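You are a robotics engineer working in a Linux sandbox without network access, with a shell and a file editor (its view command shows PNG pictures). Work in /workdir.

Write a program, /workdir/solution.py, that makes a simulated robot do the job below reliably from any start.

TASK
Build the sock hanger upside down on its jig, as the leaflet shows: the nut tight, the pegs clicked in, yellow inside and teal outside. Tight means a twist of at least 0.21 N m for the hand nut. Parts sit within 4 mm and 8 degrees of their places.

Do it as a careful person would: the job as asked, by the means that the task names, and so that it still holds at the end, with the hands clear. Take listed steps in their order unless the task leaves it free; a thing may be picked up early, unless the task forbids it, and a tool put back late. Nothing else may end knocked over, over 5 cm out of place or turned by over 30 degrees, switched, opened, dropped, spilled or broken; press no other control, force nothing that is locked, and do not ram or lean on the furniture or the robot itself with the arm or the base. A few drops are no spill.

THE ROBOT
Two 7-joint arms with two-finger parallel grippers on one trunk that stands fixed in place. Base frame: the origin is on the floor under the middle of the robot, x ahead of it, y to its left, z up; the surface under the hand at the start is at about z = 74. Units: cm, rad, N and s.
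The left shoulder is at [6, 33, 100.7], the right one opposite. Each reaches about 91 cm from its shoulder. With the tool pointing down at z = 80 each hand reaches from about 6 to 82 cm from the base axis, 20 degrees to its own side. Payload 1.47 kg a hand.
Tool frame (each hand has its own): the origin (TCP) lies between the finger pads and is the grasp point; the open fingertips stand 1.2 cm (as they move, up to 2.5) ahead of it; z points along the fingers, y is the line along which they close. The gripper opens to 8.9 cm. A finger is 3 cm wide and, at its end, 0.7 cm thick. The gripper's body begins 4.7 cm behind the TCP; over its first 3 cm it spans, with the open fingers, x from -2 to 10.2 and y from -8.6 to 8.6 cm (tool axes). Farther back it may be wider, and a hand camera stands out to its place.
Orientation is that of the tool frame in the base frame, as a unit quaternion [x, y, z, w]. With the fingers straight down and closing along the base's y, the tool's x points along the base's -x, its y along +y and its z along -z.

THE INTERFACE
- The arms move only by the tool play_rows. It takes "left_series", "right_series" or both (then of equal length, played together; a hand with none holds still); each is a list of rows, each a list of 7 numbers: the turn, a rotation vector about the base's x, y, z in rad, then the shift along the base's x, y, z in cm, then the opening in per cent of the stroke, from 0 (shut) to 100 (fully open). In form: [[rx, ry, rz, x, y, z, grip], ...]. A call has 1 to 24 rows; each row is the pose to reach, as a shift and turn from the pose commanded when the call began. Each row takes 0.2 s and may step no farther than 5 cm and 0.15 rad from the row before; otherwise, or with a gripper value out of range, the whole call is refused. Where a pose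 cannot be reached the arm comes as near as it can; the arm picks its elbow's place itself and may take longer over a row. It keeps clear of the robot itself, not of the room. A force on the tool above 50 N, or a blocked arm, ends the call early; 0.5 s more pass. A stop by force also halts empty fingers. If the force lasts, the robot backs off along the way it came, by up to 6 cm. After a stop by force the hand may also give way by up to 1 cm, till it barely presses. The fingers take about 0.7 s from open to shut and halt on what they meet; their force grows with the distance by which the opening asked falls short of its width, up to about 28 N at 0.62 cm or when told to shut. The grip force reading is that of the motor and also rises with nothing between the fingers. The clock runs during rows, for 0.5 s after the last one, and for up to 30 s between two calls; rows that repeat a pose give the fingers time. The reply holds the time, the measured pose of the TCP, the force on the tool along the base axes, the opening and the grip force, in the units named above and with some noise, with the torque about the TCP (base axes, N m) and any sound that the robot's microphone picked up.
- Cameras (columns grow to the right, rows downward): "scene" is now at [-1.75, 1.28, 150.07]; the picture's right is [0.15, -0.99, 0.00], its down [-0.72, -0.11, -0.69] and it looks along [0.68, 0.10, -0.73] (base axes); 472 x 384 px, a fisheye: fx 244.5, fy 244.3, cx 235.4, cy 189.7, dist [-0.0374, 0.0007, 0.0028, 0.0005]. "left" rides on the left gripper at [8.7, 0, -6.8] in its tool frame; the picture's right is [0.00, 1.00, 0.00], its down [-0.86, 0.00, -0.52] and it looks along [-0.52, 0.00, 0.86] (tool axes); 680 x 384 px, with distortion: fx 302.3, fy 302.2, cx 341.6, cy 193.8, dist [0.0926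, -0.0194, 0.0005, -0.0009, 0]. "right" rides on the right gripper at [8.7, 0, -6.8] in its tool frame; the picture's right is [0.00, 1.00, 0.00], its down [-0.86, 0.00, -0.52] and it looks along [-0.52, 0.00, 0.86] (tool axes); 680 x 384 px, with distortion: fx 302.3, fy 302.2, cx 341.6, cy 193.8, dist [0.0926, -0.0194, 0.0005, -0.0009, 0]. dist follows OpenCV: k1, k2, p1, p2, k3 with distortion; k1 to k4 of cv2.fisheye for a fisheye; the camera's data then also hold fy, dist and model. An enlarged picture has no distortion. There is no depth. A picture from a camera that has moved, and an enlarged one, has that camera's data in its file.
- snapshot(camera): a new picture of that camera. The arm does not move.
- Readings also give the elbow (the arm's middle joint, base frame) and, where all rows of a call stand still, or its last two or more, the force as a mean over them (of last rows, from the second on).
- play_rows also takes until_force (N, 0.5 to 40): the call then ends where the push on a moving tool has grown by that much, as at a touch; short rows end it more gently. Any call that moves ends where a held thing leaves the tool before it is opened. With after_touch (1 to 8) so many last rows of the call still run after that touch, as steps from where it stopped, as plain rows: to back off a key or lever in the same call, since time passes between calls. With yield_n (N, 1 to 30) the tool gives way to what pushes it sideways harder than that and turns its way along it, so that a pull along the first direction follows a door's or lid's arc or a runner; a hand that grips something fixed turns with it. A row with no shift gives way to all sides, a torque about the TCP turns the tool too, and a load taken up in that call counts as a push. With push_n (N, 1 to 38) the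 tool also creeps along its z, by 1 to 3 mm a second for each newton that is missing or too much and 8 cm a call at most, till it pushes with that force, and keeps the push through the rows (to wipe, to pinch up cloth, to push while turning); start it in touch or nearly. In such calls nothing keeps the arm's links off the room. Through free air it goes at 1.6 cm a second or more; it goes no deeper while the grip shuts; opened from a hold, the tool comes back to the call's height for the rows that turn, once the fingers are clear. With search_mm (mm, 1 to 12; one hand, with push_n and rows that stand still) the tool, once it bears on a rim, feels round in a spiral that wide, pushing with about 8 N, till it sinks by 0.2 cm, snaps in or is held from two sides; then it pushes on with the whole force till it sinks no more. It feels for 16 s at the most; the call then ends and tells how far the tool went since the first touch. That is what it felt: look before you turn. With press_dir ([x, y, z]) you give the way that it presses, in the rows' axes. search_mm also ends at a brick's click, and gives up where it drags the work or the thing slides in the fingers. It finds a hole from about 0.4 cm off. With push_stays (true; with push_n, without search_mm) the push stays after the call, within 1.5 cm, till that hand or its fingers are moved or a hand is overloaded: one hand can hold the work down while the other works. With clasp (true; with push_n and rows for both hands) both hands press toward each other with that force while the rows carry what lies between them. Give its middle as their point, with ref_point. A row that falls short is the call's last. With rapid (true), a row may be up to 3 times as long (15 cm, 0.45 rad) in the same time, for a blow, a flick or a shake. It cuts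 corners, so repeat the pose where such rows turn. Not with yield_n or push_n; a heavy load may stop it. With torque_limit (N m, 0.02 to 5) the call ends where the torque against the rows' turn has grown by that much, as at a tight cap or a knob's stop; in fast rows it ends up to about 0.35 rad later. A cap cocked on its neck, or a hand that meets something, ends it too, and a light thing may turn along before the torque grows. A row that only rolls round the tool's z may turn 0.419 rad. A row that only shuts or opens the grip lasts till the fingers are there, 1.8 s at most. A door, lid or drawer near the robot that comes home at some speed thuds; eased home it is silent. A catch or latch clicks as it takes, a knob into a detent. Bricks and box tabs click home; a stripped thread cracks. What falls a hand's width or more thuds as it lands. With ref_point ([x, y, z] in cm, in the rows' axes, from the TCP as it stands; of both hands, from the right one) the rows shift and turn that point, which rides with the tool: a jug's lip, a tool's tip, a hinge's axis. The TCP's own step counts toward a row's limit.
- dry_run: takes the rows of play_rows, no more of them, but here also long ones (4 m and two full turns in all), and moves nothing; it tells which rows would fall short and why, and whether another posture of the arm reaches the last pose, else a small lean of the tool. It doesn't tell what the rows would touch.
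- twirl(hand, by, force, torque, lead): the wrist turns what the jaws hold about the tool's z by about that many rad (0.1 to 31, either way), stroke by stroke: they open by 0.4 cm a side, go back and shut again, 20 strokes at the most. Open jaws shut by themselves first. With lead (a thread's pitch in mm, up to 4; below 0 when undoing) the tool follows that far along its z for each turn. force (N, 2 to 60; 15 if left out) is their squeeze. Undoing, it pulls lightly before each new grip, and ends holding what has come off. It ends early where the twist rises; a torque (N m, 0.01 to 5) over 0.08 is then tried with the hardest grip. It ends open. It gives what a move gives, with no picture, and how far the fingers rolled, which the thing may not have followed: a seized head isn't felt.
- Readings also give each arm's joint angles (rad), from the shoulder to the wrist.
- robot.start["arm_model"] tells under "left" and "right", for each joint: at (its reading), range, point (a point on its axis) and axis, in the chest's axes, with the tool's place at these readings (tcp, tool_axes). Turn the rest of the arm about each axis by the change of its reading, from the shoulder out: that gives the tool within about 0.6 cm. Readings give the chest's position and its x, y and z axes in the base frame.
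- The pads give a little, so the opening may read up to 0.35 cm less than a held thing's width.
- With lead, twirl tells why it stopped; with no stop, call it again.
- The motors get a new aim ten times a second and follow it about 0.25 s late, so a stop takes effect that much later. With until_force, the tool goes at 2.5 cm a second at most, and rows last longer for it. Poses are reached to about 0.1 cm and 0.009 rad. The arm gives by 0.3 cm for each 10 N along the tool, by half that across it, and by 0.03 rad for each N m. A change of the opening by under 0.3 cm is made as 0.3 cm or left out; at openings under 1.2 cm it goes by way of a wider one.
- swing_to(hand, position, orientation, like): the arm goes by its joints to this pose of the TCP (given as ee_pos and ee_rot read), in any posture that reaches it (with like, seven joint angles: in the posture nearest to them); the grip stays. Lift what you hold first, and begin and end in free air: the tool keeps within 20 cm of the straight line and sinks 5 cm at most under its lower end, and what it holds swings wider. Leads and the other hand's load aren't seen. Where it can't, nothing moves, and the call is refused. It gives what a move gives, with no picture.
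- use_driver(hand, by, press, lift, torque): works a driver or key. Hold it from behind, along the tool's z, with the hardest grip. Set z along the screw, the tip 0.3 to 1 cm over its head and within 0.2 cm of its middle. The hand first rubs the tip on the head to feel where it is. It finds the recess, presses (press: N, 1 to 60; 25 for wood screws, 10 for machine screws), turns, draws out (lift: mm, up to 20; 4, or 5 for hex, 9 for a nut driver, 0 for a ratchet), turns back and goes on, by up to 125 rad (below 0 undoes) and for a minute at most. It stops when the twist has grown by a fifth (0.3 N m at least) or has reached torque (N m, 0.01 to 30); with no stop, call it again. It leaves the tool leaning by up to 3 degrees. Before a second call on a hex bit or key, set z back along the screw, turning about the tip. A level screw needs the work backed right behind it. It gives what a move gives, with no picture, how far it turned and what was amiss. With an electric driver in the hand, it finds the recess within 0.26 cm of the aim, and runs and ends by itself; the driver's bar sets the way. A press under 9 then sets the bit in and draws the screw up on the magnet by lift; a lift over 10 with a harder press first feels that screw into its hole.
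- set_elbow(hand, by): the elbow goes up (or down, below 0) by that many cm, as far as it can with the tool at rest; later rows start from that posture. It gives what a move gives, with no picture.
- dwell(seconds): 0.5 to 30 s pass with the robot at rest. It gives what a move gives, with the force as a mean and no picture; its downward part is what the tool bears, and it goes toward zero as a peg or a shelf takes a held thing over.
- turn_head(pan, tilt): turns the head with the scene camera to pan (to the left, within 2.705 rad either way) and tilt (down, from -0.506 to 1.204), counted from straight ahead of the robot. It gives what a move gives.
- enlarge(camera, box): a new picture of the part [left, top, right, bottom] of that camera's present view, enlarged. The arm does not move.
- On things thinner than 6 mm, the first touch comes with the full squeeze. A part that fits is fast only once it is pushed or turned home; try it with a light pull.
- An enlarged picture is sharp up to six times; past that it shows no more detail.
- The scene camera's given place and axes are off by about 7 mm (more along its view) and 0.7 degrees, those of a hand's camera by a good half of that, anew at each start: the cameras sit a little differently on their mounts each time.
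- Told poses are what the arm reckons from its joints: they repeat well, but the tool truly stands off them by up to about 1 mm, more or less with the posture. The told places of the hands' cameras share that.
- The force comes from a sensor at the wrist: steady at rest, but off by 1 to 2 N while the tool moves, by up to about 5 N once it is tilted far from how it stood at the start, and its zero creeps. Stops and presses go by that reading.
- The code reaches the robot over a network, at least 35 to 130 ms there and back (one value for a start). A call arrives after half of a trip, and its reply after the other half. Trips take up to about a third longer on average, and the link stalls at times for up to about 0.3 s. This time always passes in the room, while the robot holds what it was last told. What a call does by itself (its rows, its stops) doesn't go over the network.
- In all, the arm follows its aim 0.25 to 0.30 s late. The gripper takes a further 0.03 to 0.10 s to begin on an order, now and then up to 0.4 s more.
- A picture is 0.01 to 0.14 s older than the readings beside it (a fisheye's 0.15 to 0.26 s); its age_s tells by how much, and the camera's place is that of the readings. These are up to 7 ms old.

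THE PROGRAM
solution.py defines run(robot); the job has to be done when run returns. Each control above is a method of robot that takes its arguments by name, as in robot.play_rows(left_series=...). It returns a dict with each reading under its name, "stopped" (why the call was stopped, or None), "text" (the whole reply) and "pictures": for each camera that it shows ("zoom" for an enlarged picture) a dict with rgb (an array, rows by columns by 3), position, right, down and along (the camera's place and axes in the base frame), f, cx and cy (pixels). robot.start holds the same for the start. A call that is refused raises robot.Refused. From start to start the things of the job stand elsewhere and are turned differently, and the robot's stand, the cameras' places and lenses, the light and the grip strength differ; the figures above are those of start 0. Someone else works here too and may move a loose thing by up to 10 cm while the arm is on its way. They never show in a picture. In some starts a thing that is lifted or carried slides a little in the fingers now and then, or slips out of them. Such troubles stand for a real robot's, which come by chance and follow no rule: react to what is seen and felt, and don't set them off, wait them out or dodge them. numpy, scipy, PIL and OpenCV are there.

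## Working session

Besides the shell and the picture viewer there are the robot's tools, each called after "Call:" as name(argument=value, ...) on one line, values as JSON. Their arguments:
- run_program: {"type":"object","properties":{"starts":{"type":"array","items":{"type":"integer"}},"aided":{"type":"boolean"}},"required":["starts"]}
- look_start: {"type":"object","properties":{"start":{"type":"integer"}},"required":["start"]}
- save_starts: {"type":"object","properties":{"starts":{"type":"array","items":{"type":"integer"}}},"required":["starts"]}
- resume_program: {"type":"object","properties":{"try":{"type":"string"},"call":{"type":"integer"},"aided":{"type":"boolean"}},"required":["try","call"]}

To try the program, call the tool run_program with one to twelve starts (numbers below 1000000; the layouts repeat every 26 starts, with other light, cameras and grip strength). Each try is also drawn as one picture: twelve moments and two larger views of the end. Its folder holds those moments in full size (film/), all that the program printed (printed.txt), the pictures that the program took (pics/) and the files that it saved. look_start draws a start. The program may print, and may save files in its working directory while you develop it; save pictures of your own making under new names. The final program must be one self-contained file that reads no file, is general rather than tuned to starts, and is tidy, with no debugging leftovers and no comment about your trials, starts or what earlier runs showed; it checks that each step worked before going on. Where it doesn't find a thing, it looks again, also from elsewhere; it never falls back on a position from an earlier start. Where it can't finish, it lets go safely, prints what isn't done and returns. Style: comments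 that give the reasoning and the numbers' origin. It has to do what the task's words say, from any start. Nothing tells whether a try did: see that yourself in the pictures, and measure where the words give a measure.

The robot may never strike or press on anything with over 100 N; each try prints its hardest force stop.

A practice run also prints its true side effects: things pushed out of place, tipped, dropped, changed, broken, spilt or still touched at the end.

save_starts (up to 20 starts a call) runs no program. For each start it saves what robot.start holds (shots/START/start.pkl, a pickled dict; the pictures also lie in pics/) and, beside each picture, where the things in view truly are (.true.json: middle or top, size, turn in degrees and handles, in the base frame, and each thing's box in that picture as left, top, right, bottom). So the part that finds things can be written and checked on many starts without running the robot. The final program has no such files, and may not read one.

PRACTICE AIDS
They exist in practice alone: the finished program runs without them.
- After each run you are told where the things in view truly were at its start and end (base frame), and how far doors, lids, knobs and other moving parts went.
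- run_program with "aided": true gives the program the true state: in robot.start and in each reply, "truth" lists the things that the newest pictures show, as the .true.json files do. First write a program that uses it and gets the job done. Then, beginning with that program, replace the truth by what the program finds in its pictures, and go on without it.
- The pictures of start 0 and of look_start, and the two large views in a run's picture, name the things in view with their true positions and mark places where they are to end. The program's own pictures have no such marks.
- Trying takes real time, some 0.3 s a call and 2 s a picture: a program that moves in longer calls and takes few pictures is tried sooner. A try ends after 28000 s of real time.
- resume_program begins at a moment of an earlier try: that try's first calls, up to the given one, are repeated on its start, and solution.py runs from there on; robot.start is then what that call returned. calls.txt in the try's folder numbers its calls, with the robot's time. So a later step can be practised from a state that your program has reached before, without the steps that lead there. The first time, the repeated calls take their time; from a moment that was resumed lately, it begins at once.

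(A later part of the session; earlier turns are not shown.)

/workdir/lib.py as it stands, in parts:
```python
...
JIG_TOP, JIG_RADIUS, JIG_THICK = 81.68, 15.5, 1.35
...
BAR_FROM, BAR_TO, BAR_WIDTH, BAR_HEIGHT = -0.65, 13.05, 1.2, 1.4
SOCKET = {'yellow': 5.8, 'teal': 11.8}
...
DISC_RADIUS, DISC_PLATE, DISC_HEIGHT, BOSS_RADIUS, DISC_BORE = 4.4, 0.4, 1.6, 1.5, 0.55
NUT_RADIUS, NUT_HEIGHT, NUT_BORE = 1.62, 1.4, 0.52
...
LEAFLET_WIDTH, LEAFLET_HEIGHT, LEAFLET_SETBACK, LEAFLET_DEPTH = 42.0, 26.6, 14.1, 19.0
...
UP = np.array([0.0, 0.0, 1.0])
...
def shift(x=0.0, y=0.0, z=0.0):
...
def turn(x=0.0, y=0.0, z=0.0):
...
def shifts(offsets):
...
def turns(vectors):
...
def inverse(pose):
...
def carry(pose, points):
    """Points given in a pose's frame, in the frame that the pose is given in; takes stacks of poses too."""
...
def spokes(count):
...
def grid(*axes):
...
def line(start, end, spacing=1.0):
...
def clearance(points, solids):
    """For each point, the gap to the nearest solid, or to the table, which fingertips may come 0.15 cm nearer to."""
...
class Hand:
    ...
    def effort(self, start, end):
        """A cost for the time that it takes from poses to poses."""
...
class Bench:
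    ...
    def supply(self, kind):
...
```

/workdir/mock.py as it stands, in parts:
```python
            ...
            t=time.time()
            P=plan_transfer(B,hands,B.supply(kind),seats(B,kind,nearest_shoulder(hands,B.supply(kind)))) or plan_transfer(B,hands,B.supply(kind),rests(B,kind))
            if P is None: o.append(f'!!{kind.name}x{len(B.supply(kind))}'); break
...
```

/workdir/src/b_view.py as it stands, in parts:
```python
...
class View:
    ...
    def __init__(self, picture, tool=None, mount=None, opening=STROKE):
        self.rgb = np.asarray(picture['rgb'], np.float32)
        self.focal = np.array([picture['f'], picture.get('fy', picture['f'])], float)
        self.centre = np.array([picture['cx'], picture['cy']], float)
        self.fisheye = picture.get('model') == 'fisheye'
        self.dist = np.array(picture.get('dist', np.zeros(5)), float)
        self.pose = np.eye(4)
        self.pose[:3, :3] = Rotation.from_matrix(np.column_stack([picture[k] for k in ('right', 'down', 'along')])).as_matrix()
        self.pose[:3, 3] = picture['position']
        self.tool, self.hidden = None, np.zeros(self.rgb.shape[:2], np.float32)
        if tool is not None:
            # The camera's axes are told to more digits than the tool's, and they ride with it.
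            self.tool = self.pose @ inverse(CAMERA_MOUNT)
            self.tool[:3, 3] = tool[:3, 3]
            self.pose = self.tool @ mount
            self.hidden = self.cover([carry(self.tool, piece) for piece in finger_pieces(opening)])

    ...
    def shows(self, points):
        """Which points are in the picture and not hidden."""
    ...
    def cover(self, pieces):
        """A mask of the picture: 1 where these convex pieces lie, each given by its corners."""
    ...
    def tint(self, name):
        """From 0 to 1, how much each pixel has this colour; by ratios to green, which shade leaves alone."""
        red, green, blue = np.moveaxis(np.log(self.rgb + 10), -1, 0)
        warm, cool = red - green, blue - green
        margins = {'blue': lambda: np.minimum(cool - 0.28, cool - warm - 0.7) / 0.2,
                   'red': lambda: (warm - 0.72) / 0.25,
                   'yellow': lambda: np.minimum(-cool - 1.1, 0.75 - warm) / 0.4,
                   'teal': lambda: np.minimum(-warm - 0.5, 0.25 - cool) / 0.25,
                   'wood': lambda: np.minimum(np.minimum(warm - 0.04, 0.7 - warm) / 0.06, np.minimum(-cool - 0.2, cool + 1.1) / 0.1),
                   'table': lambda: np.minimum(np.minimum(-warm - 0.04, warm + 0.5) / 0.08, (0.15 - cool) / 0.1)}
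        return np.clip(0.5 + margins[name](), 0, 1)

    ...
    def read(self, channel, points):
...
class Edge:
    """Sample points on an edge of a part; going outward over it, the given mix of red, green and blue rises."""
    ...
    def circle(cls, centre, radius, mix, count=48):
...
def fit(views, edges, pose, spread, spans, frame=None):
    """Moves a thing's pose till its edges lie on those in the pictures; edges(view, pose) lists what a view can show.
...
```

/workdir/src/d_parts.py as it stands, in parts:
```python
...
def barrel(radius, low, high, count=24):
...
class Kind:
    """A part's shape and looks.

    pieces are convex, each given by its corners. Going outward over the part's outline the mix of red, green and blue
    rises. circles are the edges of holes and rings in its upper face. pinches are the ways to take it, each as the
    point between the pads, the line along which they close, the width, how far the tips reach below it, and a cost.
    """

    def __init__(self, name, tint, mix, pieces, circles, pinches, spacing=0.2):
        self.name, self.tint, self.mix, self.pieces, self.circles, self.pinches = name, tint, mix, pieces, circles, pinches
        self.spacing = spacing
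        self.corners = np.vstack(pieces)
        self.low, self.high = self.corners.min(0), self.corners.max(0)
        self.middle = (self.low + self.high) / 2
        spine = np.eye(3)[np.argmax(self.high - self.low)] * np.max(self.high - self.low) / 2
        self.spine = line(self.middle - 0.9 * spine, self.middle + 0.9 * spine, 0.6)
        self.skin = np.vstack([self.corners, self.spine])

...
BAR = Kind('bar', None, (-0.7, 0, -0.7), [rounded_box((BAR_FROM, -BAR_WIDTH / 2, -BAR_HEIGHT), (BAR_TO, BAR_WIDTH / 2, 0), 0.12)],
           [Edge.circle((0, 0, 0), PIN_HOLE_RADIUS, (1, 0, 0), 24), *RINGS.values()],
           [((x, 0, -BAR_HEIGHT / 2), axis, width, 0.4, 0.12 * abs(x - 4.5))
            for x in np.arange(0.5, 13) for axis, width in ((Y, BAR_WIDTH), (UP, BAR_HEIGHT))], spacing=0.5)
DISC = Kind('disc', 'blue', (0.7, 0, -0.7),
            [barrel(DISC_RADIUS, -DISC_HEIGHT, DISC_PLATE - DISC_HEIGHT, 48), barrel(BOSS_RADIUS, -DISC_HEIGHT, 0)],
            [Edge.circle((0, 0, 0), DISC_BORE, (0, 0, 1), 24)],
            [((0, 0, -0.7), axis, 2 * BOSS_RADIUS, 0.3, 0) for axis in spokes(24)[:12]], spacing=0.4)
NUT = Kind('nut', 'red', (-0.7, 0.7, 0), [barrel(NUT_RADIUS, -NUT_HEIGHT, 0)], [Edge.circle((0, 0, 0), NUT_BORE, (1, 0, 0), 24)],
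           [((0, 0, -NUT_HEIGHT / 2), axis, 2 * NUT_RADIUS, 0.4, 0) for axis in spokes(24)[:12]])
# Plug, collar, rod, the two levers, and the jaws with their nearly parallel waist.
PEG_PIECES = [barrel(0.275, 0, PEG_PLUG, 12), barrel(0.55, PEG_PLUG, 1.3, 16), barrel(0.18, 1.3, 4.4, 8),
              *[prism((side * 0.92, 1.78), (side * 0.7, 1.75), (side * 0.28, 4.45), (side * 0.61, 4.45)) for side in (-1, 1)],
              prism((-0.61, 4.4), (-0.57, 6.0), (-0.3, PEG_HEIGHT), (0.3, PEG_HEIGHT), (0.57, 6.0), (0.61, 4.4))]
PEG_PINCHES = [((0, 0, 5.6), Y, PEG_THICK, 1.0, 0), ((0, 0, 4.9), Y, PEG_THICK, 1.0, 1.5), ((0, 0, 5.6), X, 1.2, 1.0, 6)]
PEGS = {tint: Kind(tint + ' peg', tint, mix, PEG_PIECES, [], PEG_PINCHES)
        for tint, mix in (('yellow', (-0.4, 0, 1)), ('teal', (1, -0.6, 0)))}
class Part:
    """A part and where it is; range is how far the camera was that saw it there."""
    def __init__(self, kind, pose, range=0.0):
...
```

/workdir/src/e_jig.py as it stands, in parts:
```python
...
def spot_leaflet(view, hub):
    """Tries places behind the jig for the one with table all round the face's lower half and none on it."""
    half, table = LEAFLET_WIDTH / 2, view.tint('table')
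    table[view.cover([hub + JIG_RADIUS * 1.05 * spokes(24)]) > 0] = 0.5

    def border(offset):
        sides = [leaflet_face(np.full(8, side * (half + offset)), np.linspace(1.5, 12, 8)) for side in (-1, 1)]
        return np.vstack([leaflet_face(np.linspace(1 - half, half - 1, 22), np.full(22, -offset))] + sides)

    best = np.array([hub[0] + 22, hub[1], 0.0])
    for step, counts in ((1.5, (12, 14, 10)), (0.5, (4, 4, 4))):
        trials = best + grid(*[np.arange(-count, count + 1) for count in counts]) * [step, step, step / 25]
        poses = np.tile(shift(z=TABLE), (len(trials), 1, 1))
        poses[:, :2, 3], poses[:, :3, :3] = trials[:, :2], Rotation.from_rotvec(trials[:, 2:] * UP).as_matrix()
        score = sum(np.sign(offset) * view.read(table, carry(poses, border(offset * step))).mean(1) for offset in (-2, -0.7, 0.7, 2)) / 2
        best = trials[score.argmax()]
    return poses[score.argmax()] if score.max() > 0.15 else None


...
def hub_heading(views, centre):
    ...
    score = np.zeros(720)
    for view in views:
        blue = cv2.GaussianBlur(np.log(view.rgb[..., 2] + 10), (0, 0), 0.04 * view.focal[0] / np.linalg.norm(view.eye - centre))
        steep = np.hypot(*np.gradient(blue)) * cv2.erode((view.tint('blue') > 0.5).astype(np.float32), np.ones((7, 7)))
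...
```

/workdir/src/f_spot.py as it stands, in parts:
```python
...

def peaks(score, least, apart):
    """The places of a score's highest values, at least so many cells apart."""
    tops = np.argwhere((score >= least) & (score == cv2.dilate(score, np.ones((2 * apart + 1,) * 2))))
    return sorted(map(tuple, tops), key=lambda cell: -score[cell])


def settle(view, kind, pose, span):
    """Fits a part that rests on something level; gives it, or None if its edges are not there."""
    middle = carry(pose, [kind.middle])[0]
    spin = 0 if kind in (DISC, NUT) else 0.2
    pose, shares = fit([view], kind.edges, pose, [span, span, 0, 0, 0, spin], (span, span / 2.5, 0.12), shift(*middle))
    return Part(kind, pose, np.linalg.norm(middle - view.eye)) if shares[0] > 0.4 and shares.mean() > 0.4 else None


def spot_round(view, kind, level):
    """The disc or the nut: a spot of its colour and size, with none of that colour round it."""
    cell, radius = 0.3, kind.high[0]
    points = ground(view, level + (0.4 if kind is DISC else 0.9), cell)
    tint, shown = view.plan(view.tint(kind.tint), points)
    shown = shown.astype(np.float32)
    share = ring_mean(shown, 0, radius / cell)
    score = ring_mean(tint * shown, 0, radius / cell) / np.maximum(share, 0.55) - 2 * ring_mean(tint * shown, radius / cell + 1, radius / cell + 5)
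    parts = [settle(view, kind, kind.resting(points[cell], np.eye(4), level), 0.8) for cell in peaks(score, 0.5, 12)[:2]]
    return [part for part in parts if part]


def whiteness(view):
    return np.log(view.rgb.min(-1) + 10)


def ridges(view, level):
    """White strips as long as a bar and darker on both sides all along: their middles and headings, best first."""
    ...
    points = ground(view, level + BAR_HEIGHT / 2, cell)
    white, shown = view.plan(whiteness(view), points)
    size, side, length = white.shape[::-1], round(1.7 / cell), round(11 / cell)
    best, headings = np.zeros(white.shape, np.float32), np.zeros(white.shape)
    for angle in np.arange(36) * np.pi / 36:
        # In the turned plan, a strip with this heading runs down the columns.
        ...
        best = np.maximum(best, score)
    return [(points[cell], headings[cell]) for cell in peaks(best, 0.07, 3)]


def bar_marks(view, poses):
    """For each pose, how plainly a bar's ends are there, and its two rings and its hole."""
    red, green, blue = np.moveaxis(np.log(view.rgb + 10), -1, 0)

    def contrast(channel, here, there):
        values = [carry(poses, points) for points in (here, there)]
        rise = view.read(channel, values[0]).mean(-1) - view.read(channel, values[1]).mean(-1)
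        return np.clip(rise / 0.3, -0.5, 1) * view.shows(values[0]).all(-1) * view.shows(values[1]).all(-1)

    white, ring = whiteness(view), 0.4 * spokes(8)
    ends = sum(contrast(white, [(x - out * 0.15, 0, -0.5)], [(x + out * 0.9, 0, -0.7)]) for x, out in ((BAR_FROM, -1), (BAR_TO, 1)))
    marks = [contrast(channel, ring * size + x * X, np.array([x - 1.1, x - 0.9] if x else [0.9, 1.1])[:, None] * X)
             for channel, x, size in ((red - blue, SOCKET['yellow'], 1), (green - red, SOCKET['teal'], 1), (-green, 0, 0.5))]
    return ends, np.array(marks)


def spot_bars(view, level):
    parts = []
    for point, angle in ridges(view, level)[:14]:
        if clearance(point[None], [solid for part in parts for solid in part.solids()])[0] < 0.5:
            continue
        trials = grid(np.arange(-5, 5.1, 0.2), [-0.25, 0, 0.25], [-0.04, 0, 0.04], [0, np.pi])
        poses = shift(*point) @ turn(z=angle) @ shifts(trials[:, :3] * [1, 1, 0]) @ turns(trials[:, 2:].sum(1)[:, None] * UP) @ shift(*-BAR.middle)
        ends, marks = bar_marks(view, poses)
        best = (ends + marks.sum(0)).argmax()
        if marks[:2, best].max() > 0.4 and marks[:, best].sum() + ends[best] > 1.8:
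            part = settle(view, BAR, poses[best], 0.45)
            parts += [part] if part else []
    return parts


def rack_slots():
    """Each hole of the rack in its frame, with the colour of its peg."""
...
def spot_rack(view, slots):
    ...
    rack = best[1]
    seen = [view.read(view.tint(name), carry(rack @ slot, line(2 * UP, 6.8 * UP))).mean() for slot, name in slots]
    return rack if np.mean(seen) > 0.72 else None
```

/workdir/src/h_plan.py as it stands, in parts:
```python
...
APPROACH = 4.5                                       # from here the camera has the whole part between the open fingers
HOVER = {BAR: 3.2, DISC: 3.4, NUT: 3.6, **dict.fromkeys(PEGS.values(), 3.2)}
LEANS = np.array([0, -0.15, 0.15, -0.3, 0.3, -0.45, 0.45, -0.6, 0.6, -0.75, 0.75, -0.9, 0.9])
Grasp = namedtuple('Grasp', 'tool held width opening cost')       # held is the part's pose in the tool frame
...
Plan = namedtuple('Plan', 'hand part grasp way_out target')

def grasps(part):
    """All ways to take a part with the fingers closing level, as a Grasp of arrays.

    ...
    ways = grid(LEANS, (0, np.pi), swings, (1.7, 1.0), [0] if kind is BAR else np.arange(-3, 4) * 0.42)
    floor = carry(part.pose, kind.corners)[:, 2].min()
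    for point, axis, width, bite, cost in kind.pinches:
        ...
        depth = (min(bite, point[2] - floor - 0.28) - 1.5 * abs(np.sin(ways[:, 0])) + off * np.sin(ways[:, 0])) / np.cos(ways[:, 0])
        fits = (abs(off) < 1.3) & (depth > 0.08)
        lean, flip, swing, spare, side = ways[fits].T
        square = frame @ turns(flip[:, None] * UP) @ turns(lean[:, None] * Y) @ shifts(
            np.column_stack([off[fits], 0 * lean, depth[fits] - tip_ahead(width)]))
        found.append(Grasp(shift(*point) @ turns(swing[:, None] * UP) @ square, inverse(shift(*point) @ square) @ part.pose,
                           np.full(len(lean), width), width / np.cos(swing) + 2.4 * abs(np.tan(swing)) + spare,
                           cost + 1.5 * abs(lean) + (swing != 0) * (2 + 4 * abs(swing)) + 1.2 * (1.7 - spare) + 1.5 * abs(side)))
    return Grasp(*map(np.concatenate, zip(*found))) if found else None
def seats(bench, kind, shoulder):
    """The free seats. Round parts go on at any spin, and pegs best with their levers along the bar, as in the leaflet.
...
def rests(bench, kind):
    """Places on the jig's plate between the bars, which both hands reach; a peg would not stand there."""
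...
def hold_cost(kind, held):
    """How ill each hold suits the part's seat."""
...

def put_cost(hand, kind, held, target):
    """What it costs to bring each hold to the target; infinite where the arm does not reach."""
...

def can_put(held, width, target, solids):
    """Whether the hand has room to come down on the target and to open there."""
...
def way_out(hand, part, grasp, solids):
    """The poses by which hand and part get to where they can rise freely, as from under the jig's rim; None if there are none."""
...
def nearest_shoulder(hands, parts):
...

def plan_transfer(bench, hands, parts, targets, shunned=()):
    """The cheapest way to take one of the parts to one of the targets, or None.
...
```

```bash
cd /workdir && python3 - <<'EOF'
p='src/f_spot.py'; s=open(p).read()
old=s[s.index("def peaks("):s.index("def spot_round(")]
new='''def peaks(score, least, apart):
    """The places of a score's highest values, at least so many cells apart."""
    found = []
    tops = np.argwhere((score >= least) & (score == cv2.dilate(score, np.ones((5, 5)))))
    for cell in sorted(map(tuple, tops), key=lambda cell: -score[cell]):
        if all(np.hypot(cell[0] - other[0], cell[1] - other[1]) > apart for other in found):
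            found.append(cell)
    return found


def looks_like(view, kind, pose):
    """Whether the picture has the part's colour, or a bar's ends, rings and hole, where this pose puts them."""
    if kind is BAR:
        ends, marks = (np.ravel(values) for values in bar_marks(view, pose[None]))
        return np.nansum(ends) + np.nansum(marks) > 1.6 and not (marks < 0.1).any() and np.isfinite(marks).any()
    points = carry(pose, kind.face)
    shown = view.shows(points)
    return shown.mean() > 0.25 and view.read(view.tint(kind.tint), points[shown]).mean() > 0.6


def settle(view, kind, pose, span):
    """Fits a part that rests on something level; gives it, or None if it is not there."""
    middle = carry(pose, [kind.middle])[0]
    spin = 0 if kind in (DISC, NUT) else 0.2
    pose, shares = fit([view], kind.edges, pose, [span, span, 0, 0, 0, spin], (span, span / 2.5, 0.12), shift(*middle))
    return Part(kind, pose, np.linalg.norm(middle - view.eye)) if shares[0] > 0.4 and looks_like(view, kind, pose) else None


'''
s=s.replace(old,new)
s=s.replace("peaks(score, 0.5, 12)[:2]","peaks(score, 0.5, 2 * radius / cell)[:2]")
old=s[s.index("def whiteness("):s.index("def ridges(")]
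new='''def whiteness(view):
    return view.logs.min(0)


'''
s=s.replace(old,new)
s=s.replace("""    white, shown = view.plan(whiteness(view), points)
""","""    white, shown = view.plan(whiteness(view), points)
    # Wood between pegs is a bright strip too, but a warm one.
    white -= 3 * np.maximum(cv2.erode(view.plan(view.logs[0] - view.logs[2], points)[0], np.ones((3, 3))) - 0.25, 0) * (white > np.median(white) - 0.5)
""") if 0 else s
s=s.replace("    return [(points[cell], headings[cell]) for cell in peaks(best, 0.07, 3)]","""    warm = cv2.blur(view.plan(view.tint('wood') + view.tint('yellow'), points)[0], (15, 15))
    return [(points[cell], headings[cell]) for cell in peaks(best * (1 - 0.8 * np.minimum(warm, 1)), 0.06, 6)]""")
old=s[s.index("def bar_marks("):s.index("def rack_slots(")]
new='''def bar_marks(view, poses):
    """For each pose, how plainly a bar's two ends are there, and its two rings and its hole; NaN for what is hidden."""
    red, green, blue = view.logs

    def contrast(channel, here, there):
        here, there = carry(poses, here), carry(poses, there)
        rise = view.read(channel, here).mean(-1) - view.read(channel, there).mean(-1)
        return np.where(view.shows(here).all(-1) & view.shows(there).all(-1), np.clip(rise / 0.3, -0.5, 1), np.nan)

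    white, ring = whiteness(view), 0.4 * spokes(8)
    ends = [contrast(white, [(x - out * 0.15, 0, -0.5)], [(x + out * 0.9, 0, -0.7)]) for x, out in ((BAR_FROM, -1), (BAR_TO, 1))]
    marks = [contrast(channel, ring * size + x * X, np.array([x - 1.1, x - 0.9] if x else [0.9, 1.1])[:, None] * X)
             for channel, x, size in ((red - blue, SOCKET['yellow'], 1), (green - red, SOCKET['teal'], 1), (-green, 0, 0.5))]
    return np.array(ends), np.array(marks)


def spot_bars(view, level):
    parts = []
    for point, angle in ridges(view, level)[:12]:
        if clearance(point[None], [solid for part in parts for solid in part.solids()])[0] < 0.5:
            continue
        trials = grid(np.arange(-5, 5.1, 0.2), [-0.25, 0, 0.25], [-0.04, 0, 0.04], [0, np.pi])
        poses = shift(*point) @ turn(z=angle) @ shifts(trials[:, :3] * [1, 1, 0]) @ turns(trials[:, 2:].sum(1)[:, None] * UP) @ shift(*-BAR.middle)
        score = np.nansum(np.vstack(bar_marks(view, poses)), 0)
        part = settle(view, BAR, poses[score.argmax()], 0.45) if score.max() > 1.8 else None
        parts += [part] if part else []
    return parts


'''
s=s.replace(old,new)
s=s.replace("""    seen = [view.read(view.tint(name), carry(rack @ slot, line(2 * UP, 6.8 * UP))).mean() for slot, name in slots]
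    return rack if np.mean(seen) > 0.72 else None
""","""    return rack if np.mean([looks_like(view, PEGS[name], rack @ slot) for slot, name in slots]) > 0.8 else None
""")
open(p,'w').write(s)

p='src/b_view.py'; s=open(p).read()
s=s.replace("""        self.focal = np""","""        self.logs = np.moveaxis(np.log(self.rgb + 10), -1, 0).copy()
        self.tints = {}
        self.focal = np""")
s=s.replace("        red, green, blue = np.moveaxis(np.log(self.rgb + 10), -1, 0)\n        warm,","        red, green, blue = self.logs\n        warm,")
s=s.replace("""        return np.clip(0.5 + margins[name](), 0, 1)""","""        if name not in self.tints:
            self.tints[name] = np.clip(0.5 + margins[name](), 0, 1)
        return self.tints[name]""")
open(p,'w').write(s)
p='src/e_jig.py'; s=open(p).read()
s=s.replace("""    half, table = LEAFLET_WIDTH / 2, view.tint('table')
    table[view.cover([hub + JIG_RADIUS * 1.05 * spokes(24)]) > 0] = 0.5
""","""    half = LEAFLET_WIDTH / 2
    table = np.where(view.cover([hub + JIG_RADIUS * 1.05 * spokes(24)]) > 0, 0.5, view.tint('table'))
""")
s=s.replace("np.log(view.rgb[..., 2] + 10), (0, 0)","view.logs[2], (0, 0)")
open(p,'w').write(s)

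p='src/d_parts.py'; s=open(p).read()
s=s.replace("""    def __init__(self, name, tint, mix, pieces, circles, pinches, spacing=0.2):
        self.name, self.tint, self.mix, self.pieces, self.circles, self.pinches = name, tint, mix, pieces, circles, pinches
        self.spacing = spacing
""","""    def __init__(self, name, tint, mix, pieces, face, circles, pinches, spacing=0.2):
        self.name, self.tint, self.mix, self.pieces, self.circles, self.pinches = name, tint, mix, pieces, circles, pinches
        self.face, self.spacing = face, spacing
""")
s=s.replace("""    rises. circles are""","""    rises. face is points that show its colour from any side. circles are""")
s=s.replace("""0.12)],
           [Edge.circle((0, 0, 0), PIN""","""0.12)],
           line(X, 11 * X), [Edge.circle((0, 0, 0), PIN""")
s=s.replace("""            [Edge.circle((0, 0, 0), DISC_BORE""","""            barrel(3.6, -1.3, -1.2, 12), [Edge.circle((0, 0, 0), DISC_BORE""")
s=s.replace("[barrel(NUT_RADIUS, -NUT_HEIGHT, 0)], [Edge","[barrel(NUT_RADIUS, -NUT_HEIGHT, 0)],\n           barrel(1.1, -0.7, 0, 12), [Edge")
s=s.replace("mix, PEG_PIECES, [], PEG_PINCHES","mix, PEG_PIECES, line(2.2 * UP, 6.8 * UP, 0.3), [], PEG_PINCHES")
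open(p,'w').write(s)

p='src/h_plan.py'; s=open(p).read()
s=s.replace("def grasps(part):\n    \"\"\"All ways to take a part with the fingers closing level, as a Grasp of arrays.","def grasps(part, dearest):\n    \"\"\"The ways to take a part with the fingers closing level, up to a cost, as a Grasp of arrays.")
s=s.replace("""    floor = carry(part.pose""","""    costs = abs(ways) @ [1.5, 0, 4, 0, 1.5] + 2 * (ways[:, 2] != 0) + 1.2 * (1.7 - ways[:, 3])
    floor = carry(part.pose""")
s=s.replace("""        fits = (abs(off) < 1.3) & (depth > 0.08)
        lean, flip, swing, spare, side = ways[fits].T
""","""        fits = (abs(off) < 1.3) & (depth > 0.08) & (cost + costs < dearest)
        if not fits.any():
            continue
        lean, flip, swing, spare, _ = ways[fits].T
""")
s=s.replace(""" + spare,
                           cost + 1.5 * abs(lean) + (swing != 0) * (2 + 4 * abs(swing)) + 1.2 * (1.7 - spare) + 1.5 * abs(side)))""",""" + spare, cost + costs[fits]))""")
old=s[s.index("def put_cost("):s.index("def can_put(")]
new='''def put_costs(hand, kind, tools, helds, targets):
    """What it costs to bring each hold from its tool pose to each target; infinite where the arm does not reach."""
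    ends = np.array([target.pose for target in targets]) @ inverse(helds)[:, None]
    slack = np.minimum(hand.slack(ends), hand.slack(shift(z=HOVER[kind] + 3) @ ends))
    costs = np.array([target.cost for target in targets]) + 0.3 * np.maximum(0, 4 - slack) + hand.effort(tools[:, None], ends)
    costs += np.where([target.seat is not None for target in targets], hold_cost(kind, helds)[:, None], 0)
    return np.where((slack > 0.5) & (ends[..., 2, 2] < -0.5), costs, np.inf)


'''
s=s.replace(old,new)
old=s[s.index("def plan_transfer("):]
new='''def plan_transfer(bench, hands, parts, targets, dearest, shunned=()):
    """The cheapest way to take one of the parts to one of the targets, or None.

    Reach is weighed for all ways at once; room takes longer and is checked in the order of cost.
    Tool poses near the shunned ones have failed before.
    """
    ways = []
    for part in parts if targets else ():
        grasp = grasps(part, dearest)
        for hand in hands if grasp else ():
            slack = np.min([hand.slack(tool) for tool in (grasp.tool, grasp.tool @ shift(z=-APPROACH), shift(z=8) @ grasp.tool)], 0)
            cost = grasp.cost + 0.3 * np.maximum(0, 4 - slack) + hand.effort(hand.pose, grasp.tool) + 0.6 * hand.parked
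            for pose in shunned:
                cost = cost + 2 * np.exp(-((grasp.tool - pose)[:, :3] ** 2 * [4, 4, 4, 0.1]).sum((1, 2)))
            near = np.flatnonzero(slack > 0.5)
            costs = cost[near, None] + put_costs(hand, part.kind, grasp.tool[near], grasp.held[near], targets)
            ways += [(row.min(), hand, part, Grasp(*(field[k] for field in grasp)), row) for k, row in zip(near, costs)]
    best, solids = (np.inf, None), {part: bench.solids(but=part) for part in parts}
    for least, hand, part, grasp, row in sorted(ways, key=lambda way: way[0]):
        if least >= best[0]:
            break
        out = way_out(hand, part, grasp, solids[part])
        for index in np.argsort(row) if out else ():
            if row[index] < best[0] and can_put(grasp.held, grasp.width, targets[index], solids[part]):
                best = row[index], Plan(hand, part, grasp, out, targets[index])
    return best[1]


def useful_rests(bench, hands, kind):
    """The resting places from which the part can go on to a seat with a plain grasp."""
    goals = seats(bench, kind, bench.jig[:3, 3])
    return [rest for rest in rests(bench, kind) if plan_transfer(bench, hands, [Part(kind, rest.pose)], goals, 1.5)]


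def plan_next(bench, hands, kind, shunned):
    """Plain grasps come before awkward ones, and for each of those the direct way before the one by a resting place."""
    parts = bench.supply(kind)
    goals = seats(bench, kind, nearest_shoulder(hands, parts))
    stops = functools.lru_cache(maxsize=None)(lambda: useful_rests(bench, hands, kind))
    for dearest in (2.0, 4.0, 6.0, np.inf):
        plan = plan_transfer(bench, hands, parts, goals, dearest, shunned) or plan_transfer(bench, hands, parts, stops(), dearest, shunned)
        if plan:
            return plan
    return None


def plan_put(bench, hand, kind, held, targets):
    """The best target for what the hand holds as it does now, or None."""
    costs = put_costs(hand, kind, hand.pose[None], held[None], targets)[0] if targets else []
    solids = bench.solids()
    return next((targets[k] for k in np.argsort(costs) if np.isfinite(costs[k]) and can_put(held, hand.width, targets[k], solids)), None)
'''
s=s.replace(old,new)
s=s.replace("DISC: 3.4","DISC: 5.0")
open(p,'w').write(s)
p='mock.py'; s=open(p).read()
old=s[s.index("P=plan_transfer"):s.index("\n",s.index("P=plan_transfer"))]
s=s.replace(old,"P=plan_next(B,hands,kind,())")
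open(p,'w').write(s)
EOF
./build.sh; (python3 mock.py $(seq 0 2 25) > my/a.txt 2>&1 &  python3 mock.py $(seq 1 2 25) > my/b.txt 2>&1; wait); cat my/a.txt my/b.txt | sort -n; sed -i '3,7d' t.py; head -5 t.py; python3 t.py
```

```text
0 bL bL bL bL bLl0.15 bL dRl0.30 nR yR yR yR yR yR yR tRl0.15 tRl0.15 tR tR tR tR 1s
1 bL bLa2 bL bL bR bRl0.45 dR nR yR yR yR yR yR yR tR tR tR tR tR tRl0.15 1s
2 bL bLl0.15a1 bL bL bL bLl0.75a2>rest bL dRl0.30 nR yRl0.45 yRl0.45 yR yRl0.45 yR yR tRl0.75 tRl0.60 tRl0.45 tR tR tR 2s
3 bL bLa2 bLa3 bL bLl0.45 bL dR nR yR yR yR yR yRl0.30 yL tL tLl0.15 tLl0.15 tLl0.30 tL tLl0.15 1s
4 bL bL bL bL bL bL dR nR yR yR yR yR yR yR tR tR tR tR tR tLl0.15 1s
5 bLl0.15 bLl0.15 bL bL bRl0.75s0.1>rest bL bLl0.75s0.9 dRl0.15 nR yRl0.15 yRl0.30 yR yR yR yR tRl0.45 tRl0.45 tR tR tR tR 1s
6 bRa2 bL bL bLa2 bL bLl0.75>rest(3s) bL dR nR yR yR yR yR yR yR tR tR tR tR tR tR 4s
7 bRa2 bRl0.60 bL bL bLl0.15 bLl0.60 dR nR yRl0.15 yRl0.15 yR yR yR yR tRl0.45 tRl0.45 tR tR tR tR 1s
8 bR bLl0.45 bL bLa2 bLl0.30 bLl0.75s0.6 dRl0.45 nRl0.45a3>rest nR yRl0.15 yRl0.15 yR yR yR yR tRl0.45 tRl0.45 tR tR tR tR 2s
9 bL bL bL bL bLl0.75>rest bL dLl0.15 nL yL yL yL yL yL yL tL tL tL tL tL tL 2s
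10 bL bL bL bL bL bLl0.45 dR nR yR yR yR yR yR yR tL tL tL tL tLl0.15 tLl0.30 1s
11 bL bL bL bL bL>rest bL bRl0.45>rest bR dR nR yR yR yR yR yR yR tL tLl0.30 tLl0.15 tLl0.30 tLl0.45 tR 2s
12 bL bL bL bLl0.15 bLl0.30 bLl0.45>rest(3s) bL dR nR yR yR yR yR yR yR tR tR tR tR tRl0.15 tRl0.15 4s
13 bLl0.15 bL bR bL bLl0.75 bLl0.75>rest bL dRl0.30 nR yRl0.30 yRl0.30 yR yR yR yR tRl0.45 tRl0.45 tRl0.30 tR tR tR 2s
14 bRl0.15 bR bRl0.60 bRl0.60 bL bLl0.75>rest bRl0.15 dRl0.15 nRl0.15a0>rest nR yR yR yR yR yR yR tRl0.30 tRl0.15 tR tR tR tR 2s
15 bL bL bL bL bRl0.45a2>rest bR bLl0.60s0.6a3(7s) dR nR yR yR yR yR yR yR tR tR tR tR tR tR 10s
16 bR bL bL bL bL bRl0.60 dR nR yR yR yR yR yR yR tRl0.15 tR tR tR tR tR 1s
17 bL bL bL bL bLl0.75 bLl0.15>rest bL dLl0.45 nR yRl0.30 yRl0.15 yR yR yR yR tL tL tL tL tL tL 2s
18 bLl0.15a2 bL bL bLl0.60 bLl0.30 bLl0.15s0.1a2>rest bL dRl0.15 nR yRl0.45 yRl0.45 yRl0.45 yR yR yR tRl0.75 tRl0.60 tRl0.60 tR tR tR 3s
19 bR bRl0.30 bLl0.30 bL bLl0.75 bRl0.75s0.6a5(6s) dRl0.15 nR yRl0.15 yR yR yR yR yR tRl0.45 tRl0.15 tRl0.30 tR tR tR 7s
20 bL bL bL bLa3 bLl0.30 bL>rest bRl0.30 dR nRl0.75>rest nR yRl0.45 yL yLl0.15 yLl0.30 yLl0.15a2 yLl0.15a2 tLl0.60 tLl0.75 tRl0.45 tR tR tRl0.15 3s
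21 bRa2 bR bRl0.45 bLl0.15 bL bLl0.30>rest bL dRl0.45 nR yRl0.15 yR yR yR yR yR tRl0.45 tRl0.15 tRl0.30 tR tR tR 1s
22 bL bL bL bL bL bLl0.60 dR nR yR yR yR yRl0.15 yRl0.45 yRl0.45 tR tR tR tR tR tR 1s
23 bL bL bL bL bL bL dR nRl0.60a3>rest nR yL yL yL yL yLl0.15 yLs0.3a1(4s) tL tL tL tL tL tL 7s
24 bL bL bL bL bLl0.15 bLl0.30 dR nR>rest nR yRl0.30 yRl0.30 yR yR yR yR tRl0.45 tRl0.45 tR tR tR tR 2s
25 bL bL bL bLa3 bL bLl0.45 dR nR yR yR yR yR yR yR tRl0.15 tRl0.15 tR tR tR tR 1s
from dev import *
import time,geo
lay=pickle.load(open('my/lay.pkl','rb')); sc=pickle.load(open('my/scene.pkl','rb')); ims=[]
for s in range(26):
  st=pickle.load(open(f'shots/{s}/start.pkl','rb')); hub,lf=sc[s]
0 left b0.4/-1 b0.5/0 b0.4/0 b0.4/0 b0.6/-0 b0.5/-0 y0.6/-1 y0.5 y0.5 y0.5 y0.4 y0.5 t0.5 t0.4 | 0.6 0.0 0.2
0 right d0.4 n0.5 y0.6/2 y0.5 y0.5 y0.5 y0.4 y0.3 t0.5 t0.3 | 0.1 0.1 0.2
1 left b0.6/-0 b0.5/-0 b0.5/-1 b0.8/180 d0.2 y0.3/1 y0.3 y0.3 y0.3 y0.3 y0.4 t0.4 t0.4 | 0.5 0.1 0.2
1 right b1.1/-0 d1.0 n1.1 y0.9/1 y0.9 y0.8 y0.9 y0.8 y0.7 t0.8 t0.7 | 0.3 0.1 0.2
2 left b0.7/-0 b0.5/-1 b0.5/-0 b0.6/-1 b0.3/-0 b0.6/-1 y0.6/-0 y0.7 y0.7 y0.7 y0.7 y0.6 t0.6 t0.6 | 0.6 0.0 0.2
2 right d0.4/-163 n0.2 | 0.3 0.1 0.2
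3 left b0.7/0 b0.6/-0 | 0.4 0.0 0.2
3 right b1.2/1 d0.5 | 0.1 0.1 0.2
4 left b0.6/1 b0.6/-0 b0.6/0 b0.6/0 b0.5/0 d0.5 y0.7/-0 y0.7 y0.7 y0.7 y0.7 y0.7 t0.7 t0.8 | 0.5 0.1 0.2
4 right d0.5 n0.5 y0.4/-0 y0.4 y0.4 y0.4 y0.4 y0.4 t0.5 t0.4 | 0.2 0.1 0.2
5 left b0.3/-1 b0.5/0 b0.5/-1 b0.6/-0 n0.3 y0.8/-1 y0.8 y0.8 y0.7 y0.7 y0.7 t0.7 t0.8 | 0.4 0.1 0.2
5 right d0.7 n0.5 y0.7/2 y0.7 y0.9 y0.4 y0.6 y0.7 t0.4 t0.4 | 0.2 0.1 0.2
6 left b0.6/-1 b0.6/-1 b0.7/-0 b0.5/0 b0.5/-1 d0.3 y0.3/-1 y0.4 y0.4 y0.3 y0.4 y0.4 t0.2 t0.3 | 0.4 0.1 0.2
6 right d0.3/-144 n0.4 | 0.1 0.1 0.2
7 left b1.0/1 b0.8/0 b0.8/1 b0.7/1 b1.5/-180 y0.8/1 y0.8 y0.8 y0.9 y0.9 y0.8 t1.0 t0.9 | 0.5 0.0 0.2
7 right b1.2/-0 d1.0 n0.9 y0.7/1 y0.7 y0.6 y0.7 y0.6 y0.6 t0.6 t0.6 | 0.2 0.1 0.2
8 left b0.5/-1 b0.5/0 b0.5/0 b0.4/-0 b0.5/-0 b0.5/-0 | 0.4 0.0 0.1
8 right b1.0/-1 d0.1 n0.5 | 0.2 0.1 0.2
9 left b0.2/0 b0.2/0 b0.2/0 b0.2/-0 d1.0 y1.2/-2 y1.2 y1.3 y1.1 y1.0 y1.1 t0.9 t0.9 t1.0 | 0.5 0.1 0.2
9 right b1.1/-1 d0.9 n0.7 y0.7/1 y0.7 y0.7 y0.7 y0.7 y0.7 t0.7 t0.7 t0.8 | 0.3 0.1 0.2
10 left b0.5/-0 b0.6/-0 b0.8/0 b0.6/-0 b0.7/-0 y0.5/1 y0.6 y0.6 y0.5 y0.6 y0.7 t0.5 t0.6 | 0.6 0.0 0.2
10 right d0.4 n0.3 y0.9/4 y1.0 y1.1 y0.7 y0.8 y1.0 t0.4 t0.6 | 0.2 0.1 0.2
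11 left b0.5/-1 b0.6/-1 b0.2/-0 b0.2/-0 y0.5/0 y0.5 y0.6 y0.6 y0.5 y0.6 t0.6 t0.6 | 0.5 0.0 0.2
11 right b0.4/0 d1.0 n0.8 y0.8/0 y0.7 y0.8 y0.8 y0.8 y0.8 t0.8 t0.8 | 0.2 0.1 0.2
12 left b0.4/0 b0.5/-0 b0.4/0 b0.7/0 | 0.3 0.0 0.1
12 right b0.4/0 b0.3/0 d0.6 n0.4 y0.3/2 y0.4 y0.5 y0.4 y0.5 y0.5 t0.4 t0.5 | 0.3 0.1 0.2
13 left b0.4/-0 b0.3/-0 b0.4/-0 b0.6/-0 b0.4/1 d0.3 y0.3/1 y0.3 y0.2 y0.3 y0.2 y0.2 t0.2 t0.2 | 0.5 0.1 0.2
13 right b0.4/-1 n1.2 | 0.2 0.1 0.2
14 left b0.6/-1 b0.3/-1 b0.4/-1 b0.0/-0 b0.3/-0 b0.4/-1 | 0.4 0.0 0.2
14 right d0.6 n0.4 y0.2/1 y0.1 y0.1 y0.1 y0.1 y0.1 t0.1 t0.1 | 0.3 0.1 0.2
15 left b0.4/-0 b0.2/1 b0.2/-0 b0.2/-0 | 0.3 0.1 0.2
15 right d0.2 n0.3 y0.3/-1 y0.3 y0.2 y0.3 y0.2 y0.1 t0.3 t0.2 | 0.2 0.1 0.2
16 left b0.4/-0 b0.4/-0 b0.3/-0 b0.2/-1 b0.3/-1 y1.0/-1 y1.1 y1.2 y0.9 y1.0 y1.0 t0.9 t1.0 | 0.5 0.0 0.2
16 right b0.5/1 d0.8 n0.7 y0.3/-1 y0.2 y0.2 y0.3 y0.3 y0.3 t0.4 t0.4 | 0.2 0.1 0.2
17 left b0.2/0 b0.0/-0 b0.2/0 b0.3/0 b0.3/-0 | 0.3 0.0 0.1
17 right d0.1 n0.2 y0.3/-0 y0.4 y0.4 y0.3 y0.3 y0.4 t0.3 t0.3 | 0.1 0.1 0.2
18 left b0.4/0 b0.3/-1 b0.5/-1 b0.6/0 b0.4/0 b0.5/179 | 0.5 0.1 0.2
18 right n0.5 y1.1/-0 y1.1 y1.1 y1.1 y1.1 y1.0 t1.1 t1.1 | 0.3 0.1 0.2
19 left b1.2/0 b0.5/0 b1.0/-0 b0.7/0 b0.8/0 n0.5 | 0.4 0.1 0.2
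19 right b0.1/-1 b0.1/-0 b0.2/-0 d0.4 n0.1 y0.4/-2 y0.4 y0.5 y0.3 y0.3 y0.5 t0.2 t0.2 | 0.3 0.1 0.2
20 left b0.4/0 b0.3/1 b0.2/-0 b0.2/0 b0.4/-179 y0.7/1 y0.8 y0.9 y0.7 y0.7 y0.9 t0.7 t0.7 | 0.5 0.0 0.2
20 right d0.8/-55 n0.9 | 0.1 0.1 0.2
21 left b0.4/-0 b0.3/-0 b1.0/-180 b0.4/-0 b0.3/-0 b0.2/-0 | 0.3 0.0 0.2
21 right n0.4/83 | 0.2 0.1 0.2
22 left b0.5/0 b0.3/-0 b0.3/0 b0.3/0 b0.3/0 y0.5/-1 y0.5 y0.5 y0.4 y0.4 y0.4 t0.4 t0.4 | 0.5 0.0 0.2
22 right d0.9/70 n0.8 | 0.2 0.1 0.2
23 left b0.1/0 b0.2/-0 b0.2/-0 b0.3/0 b0.3/0 b0.3/-0 | 0.3 0.0 0.1
23 right d0.6/-174 | 0.2 0.1 0.2
24 left b0.5/1 b1.0/-179 b0.4/1 b0.4/-0 b0.5/-0 d0.5 | 0.4 0.1 0.2
24 right b0.9/-0 d0.1 y0.1/0 y0.2 y0.1 y0.1 y0.2 y0.1 t0.2 t0.2 | 0.1 0.1 0.2
25 left b0.3/-1 b0.4/-0 b0.5/-0 b0.4/0 | 0.2 0.0 0.2
25 right d0.7 n0.4 y0.3/0 y0.3 y0.3 y0.3 y0.3 y0.3 t0.3 t0.3 | 0.2 0.1 0.2
```

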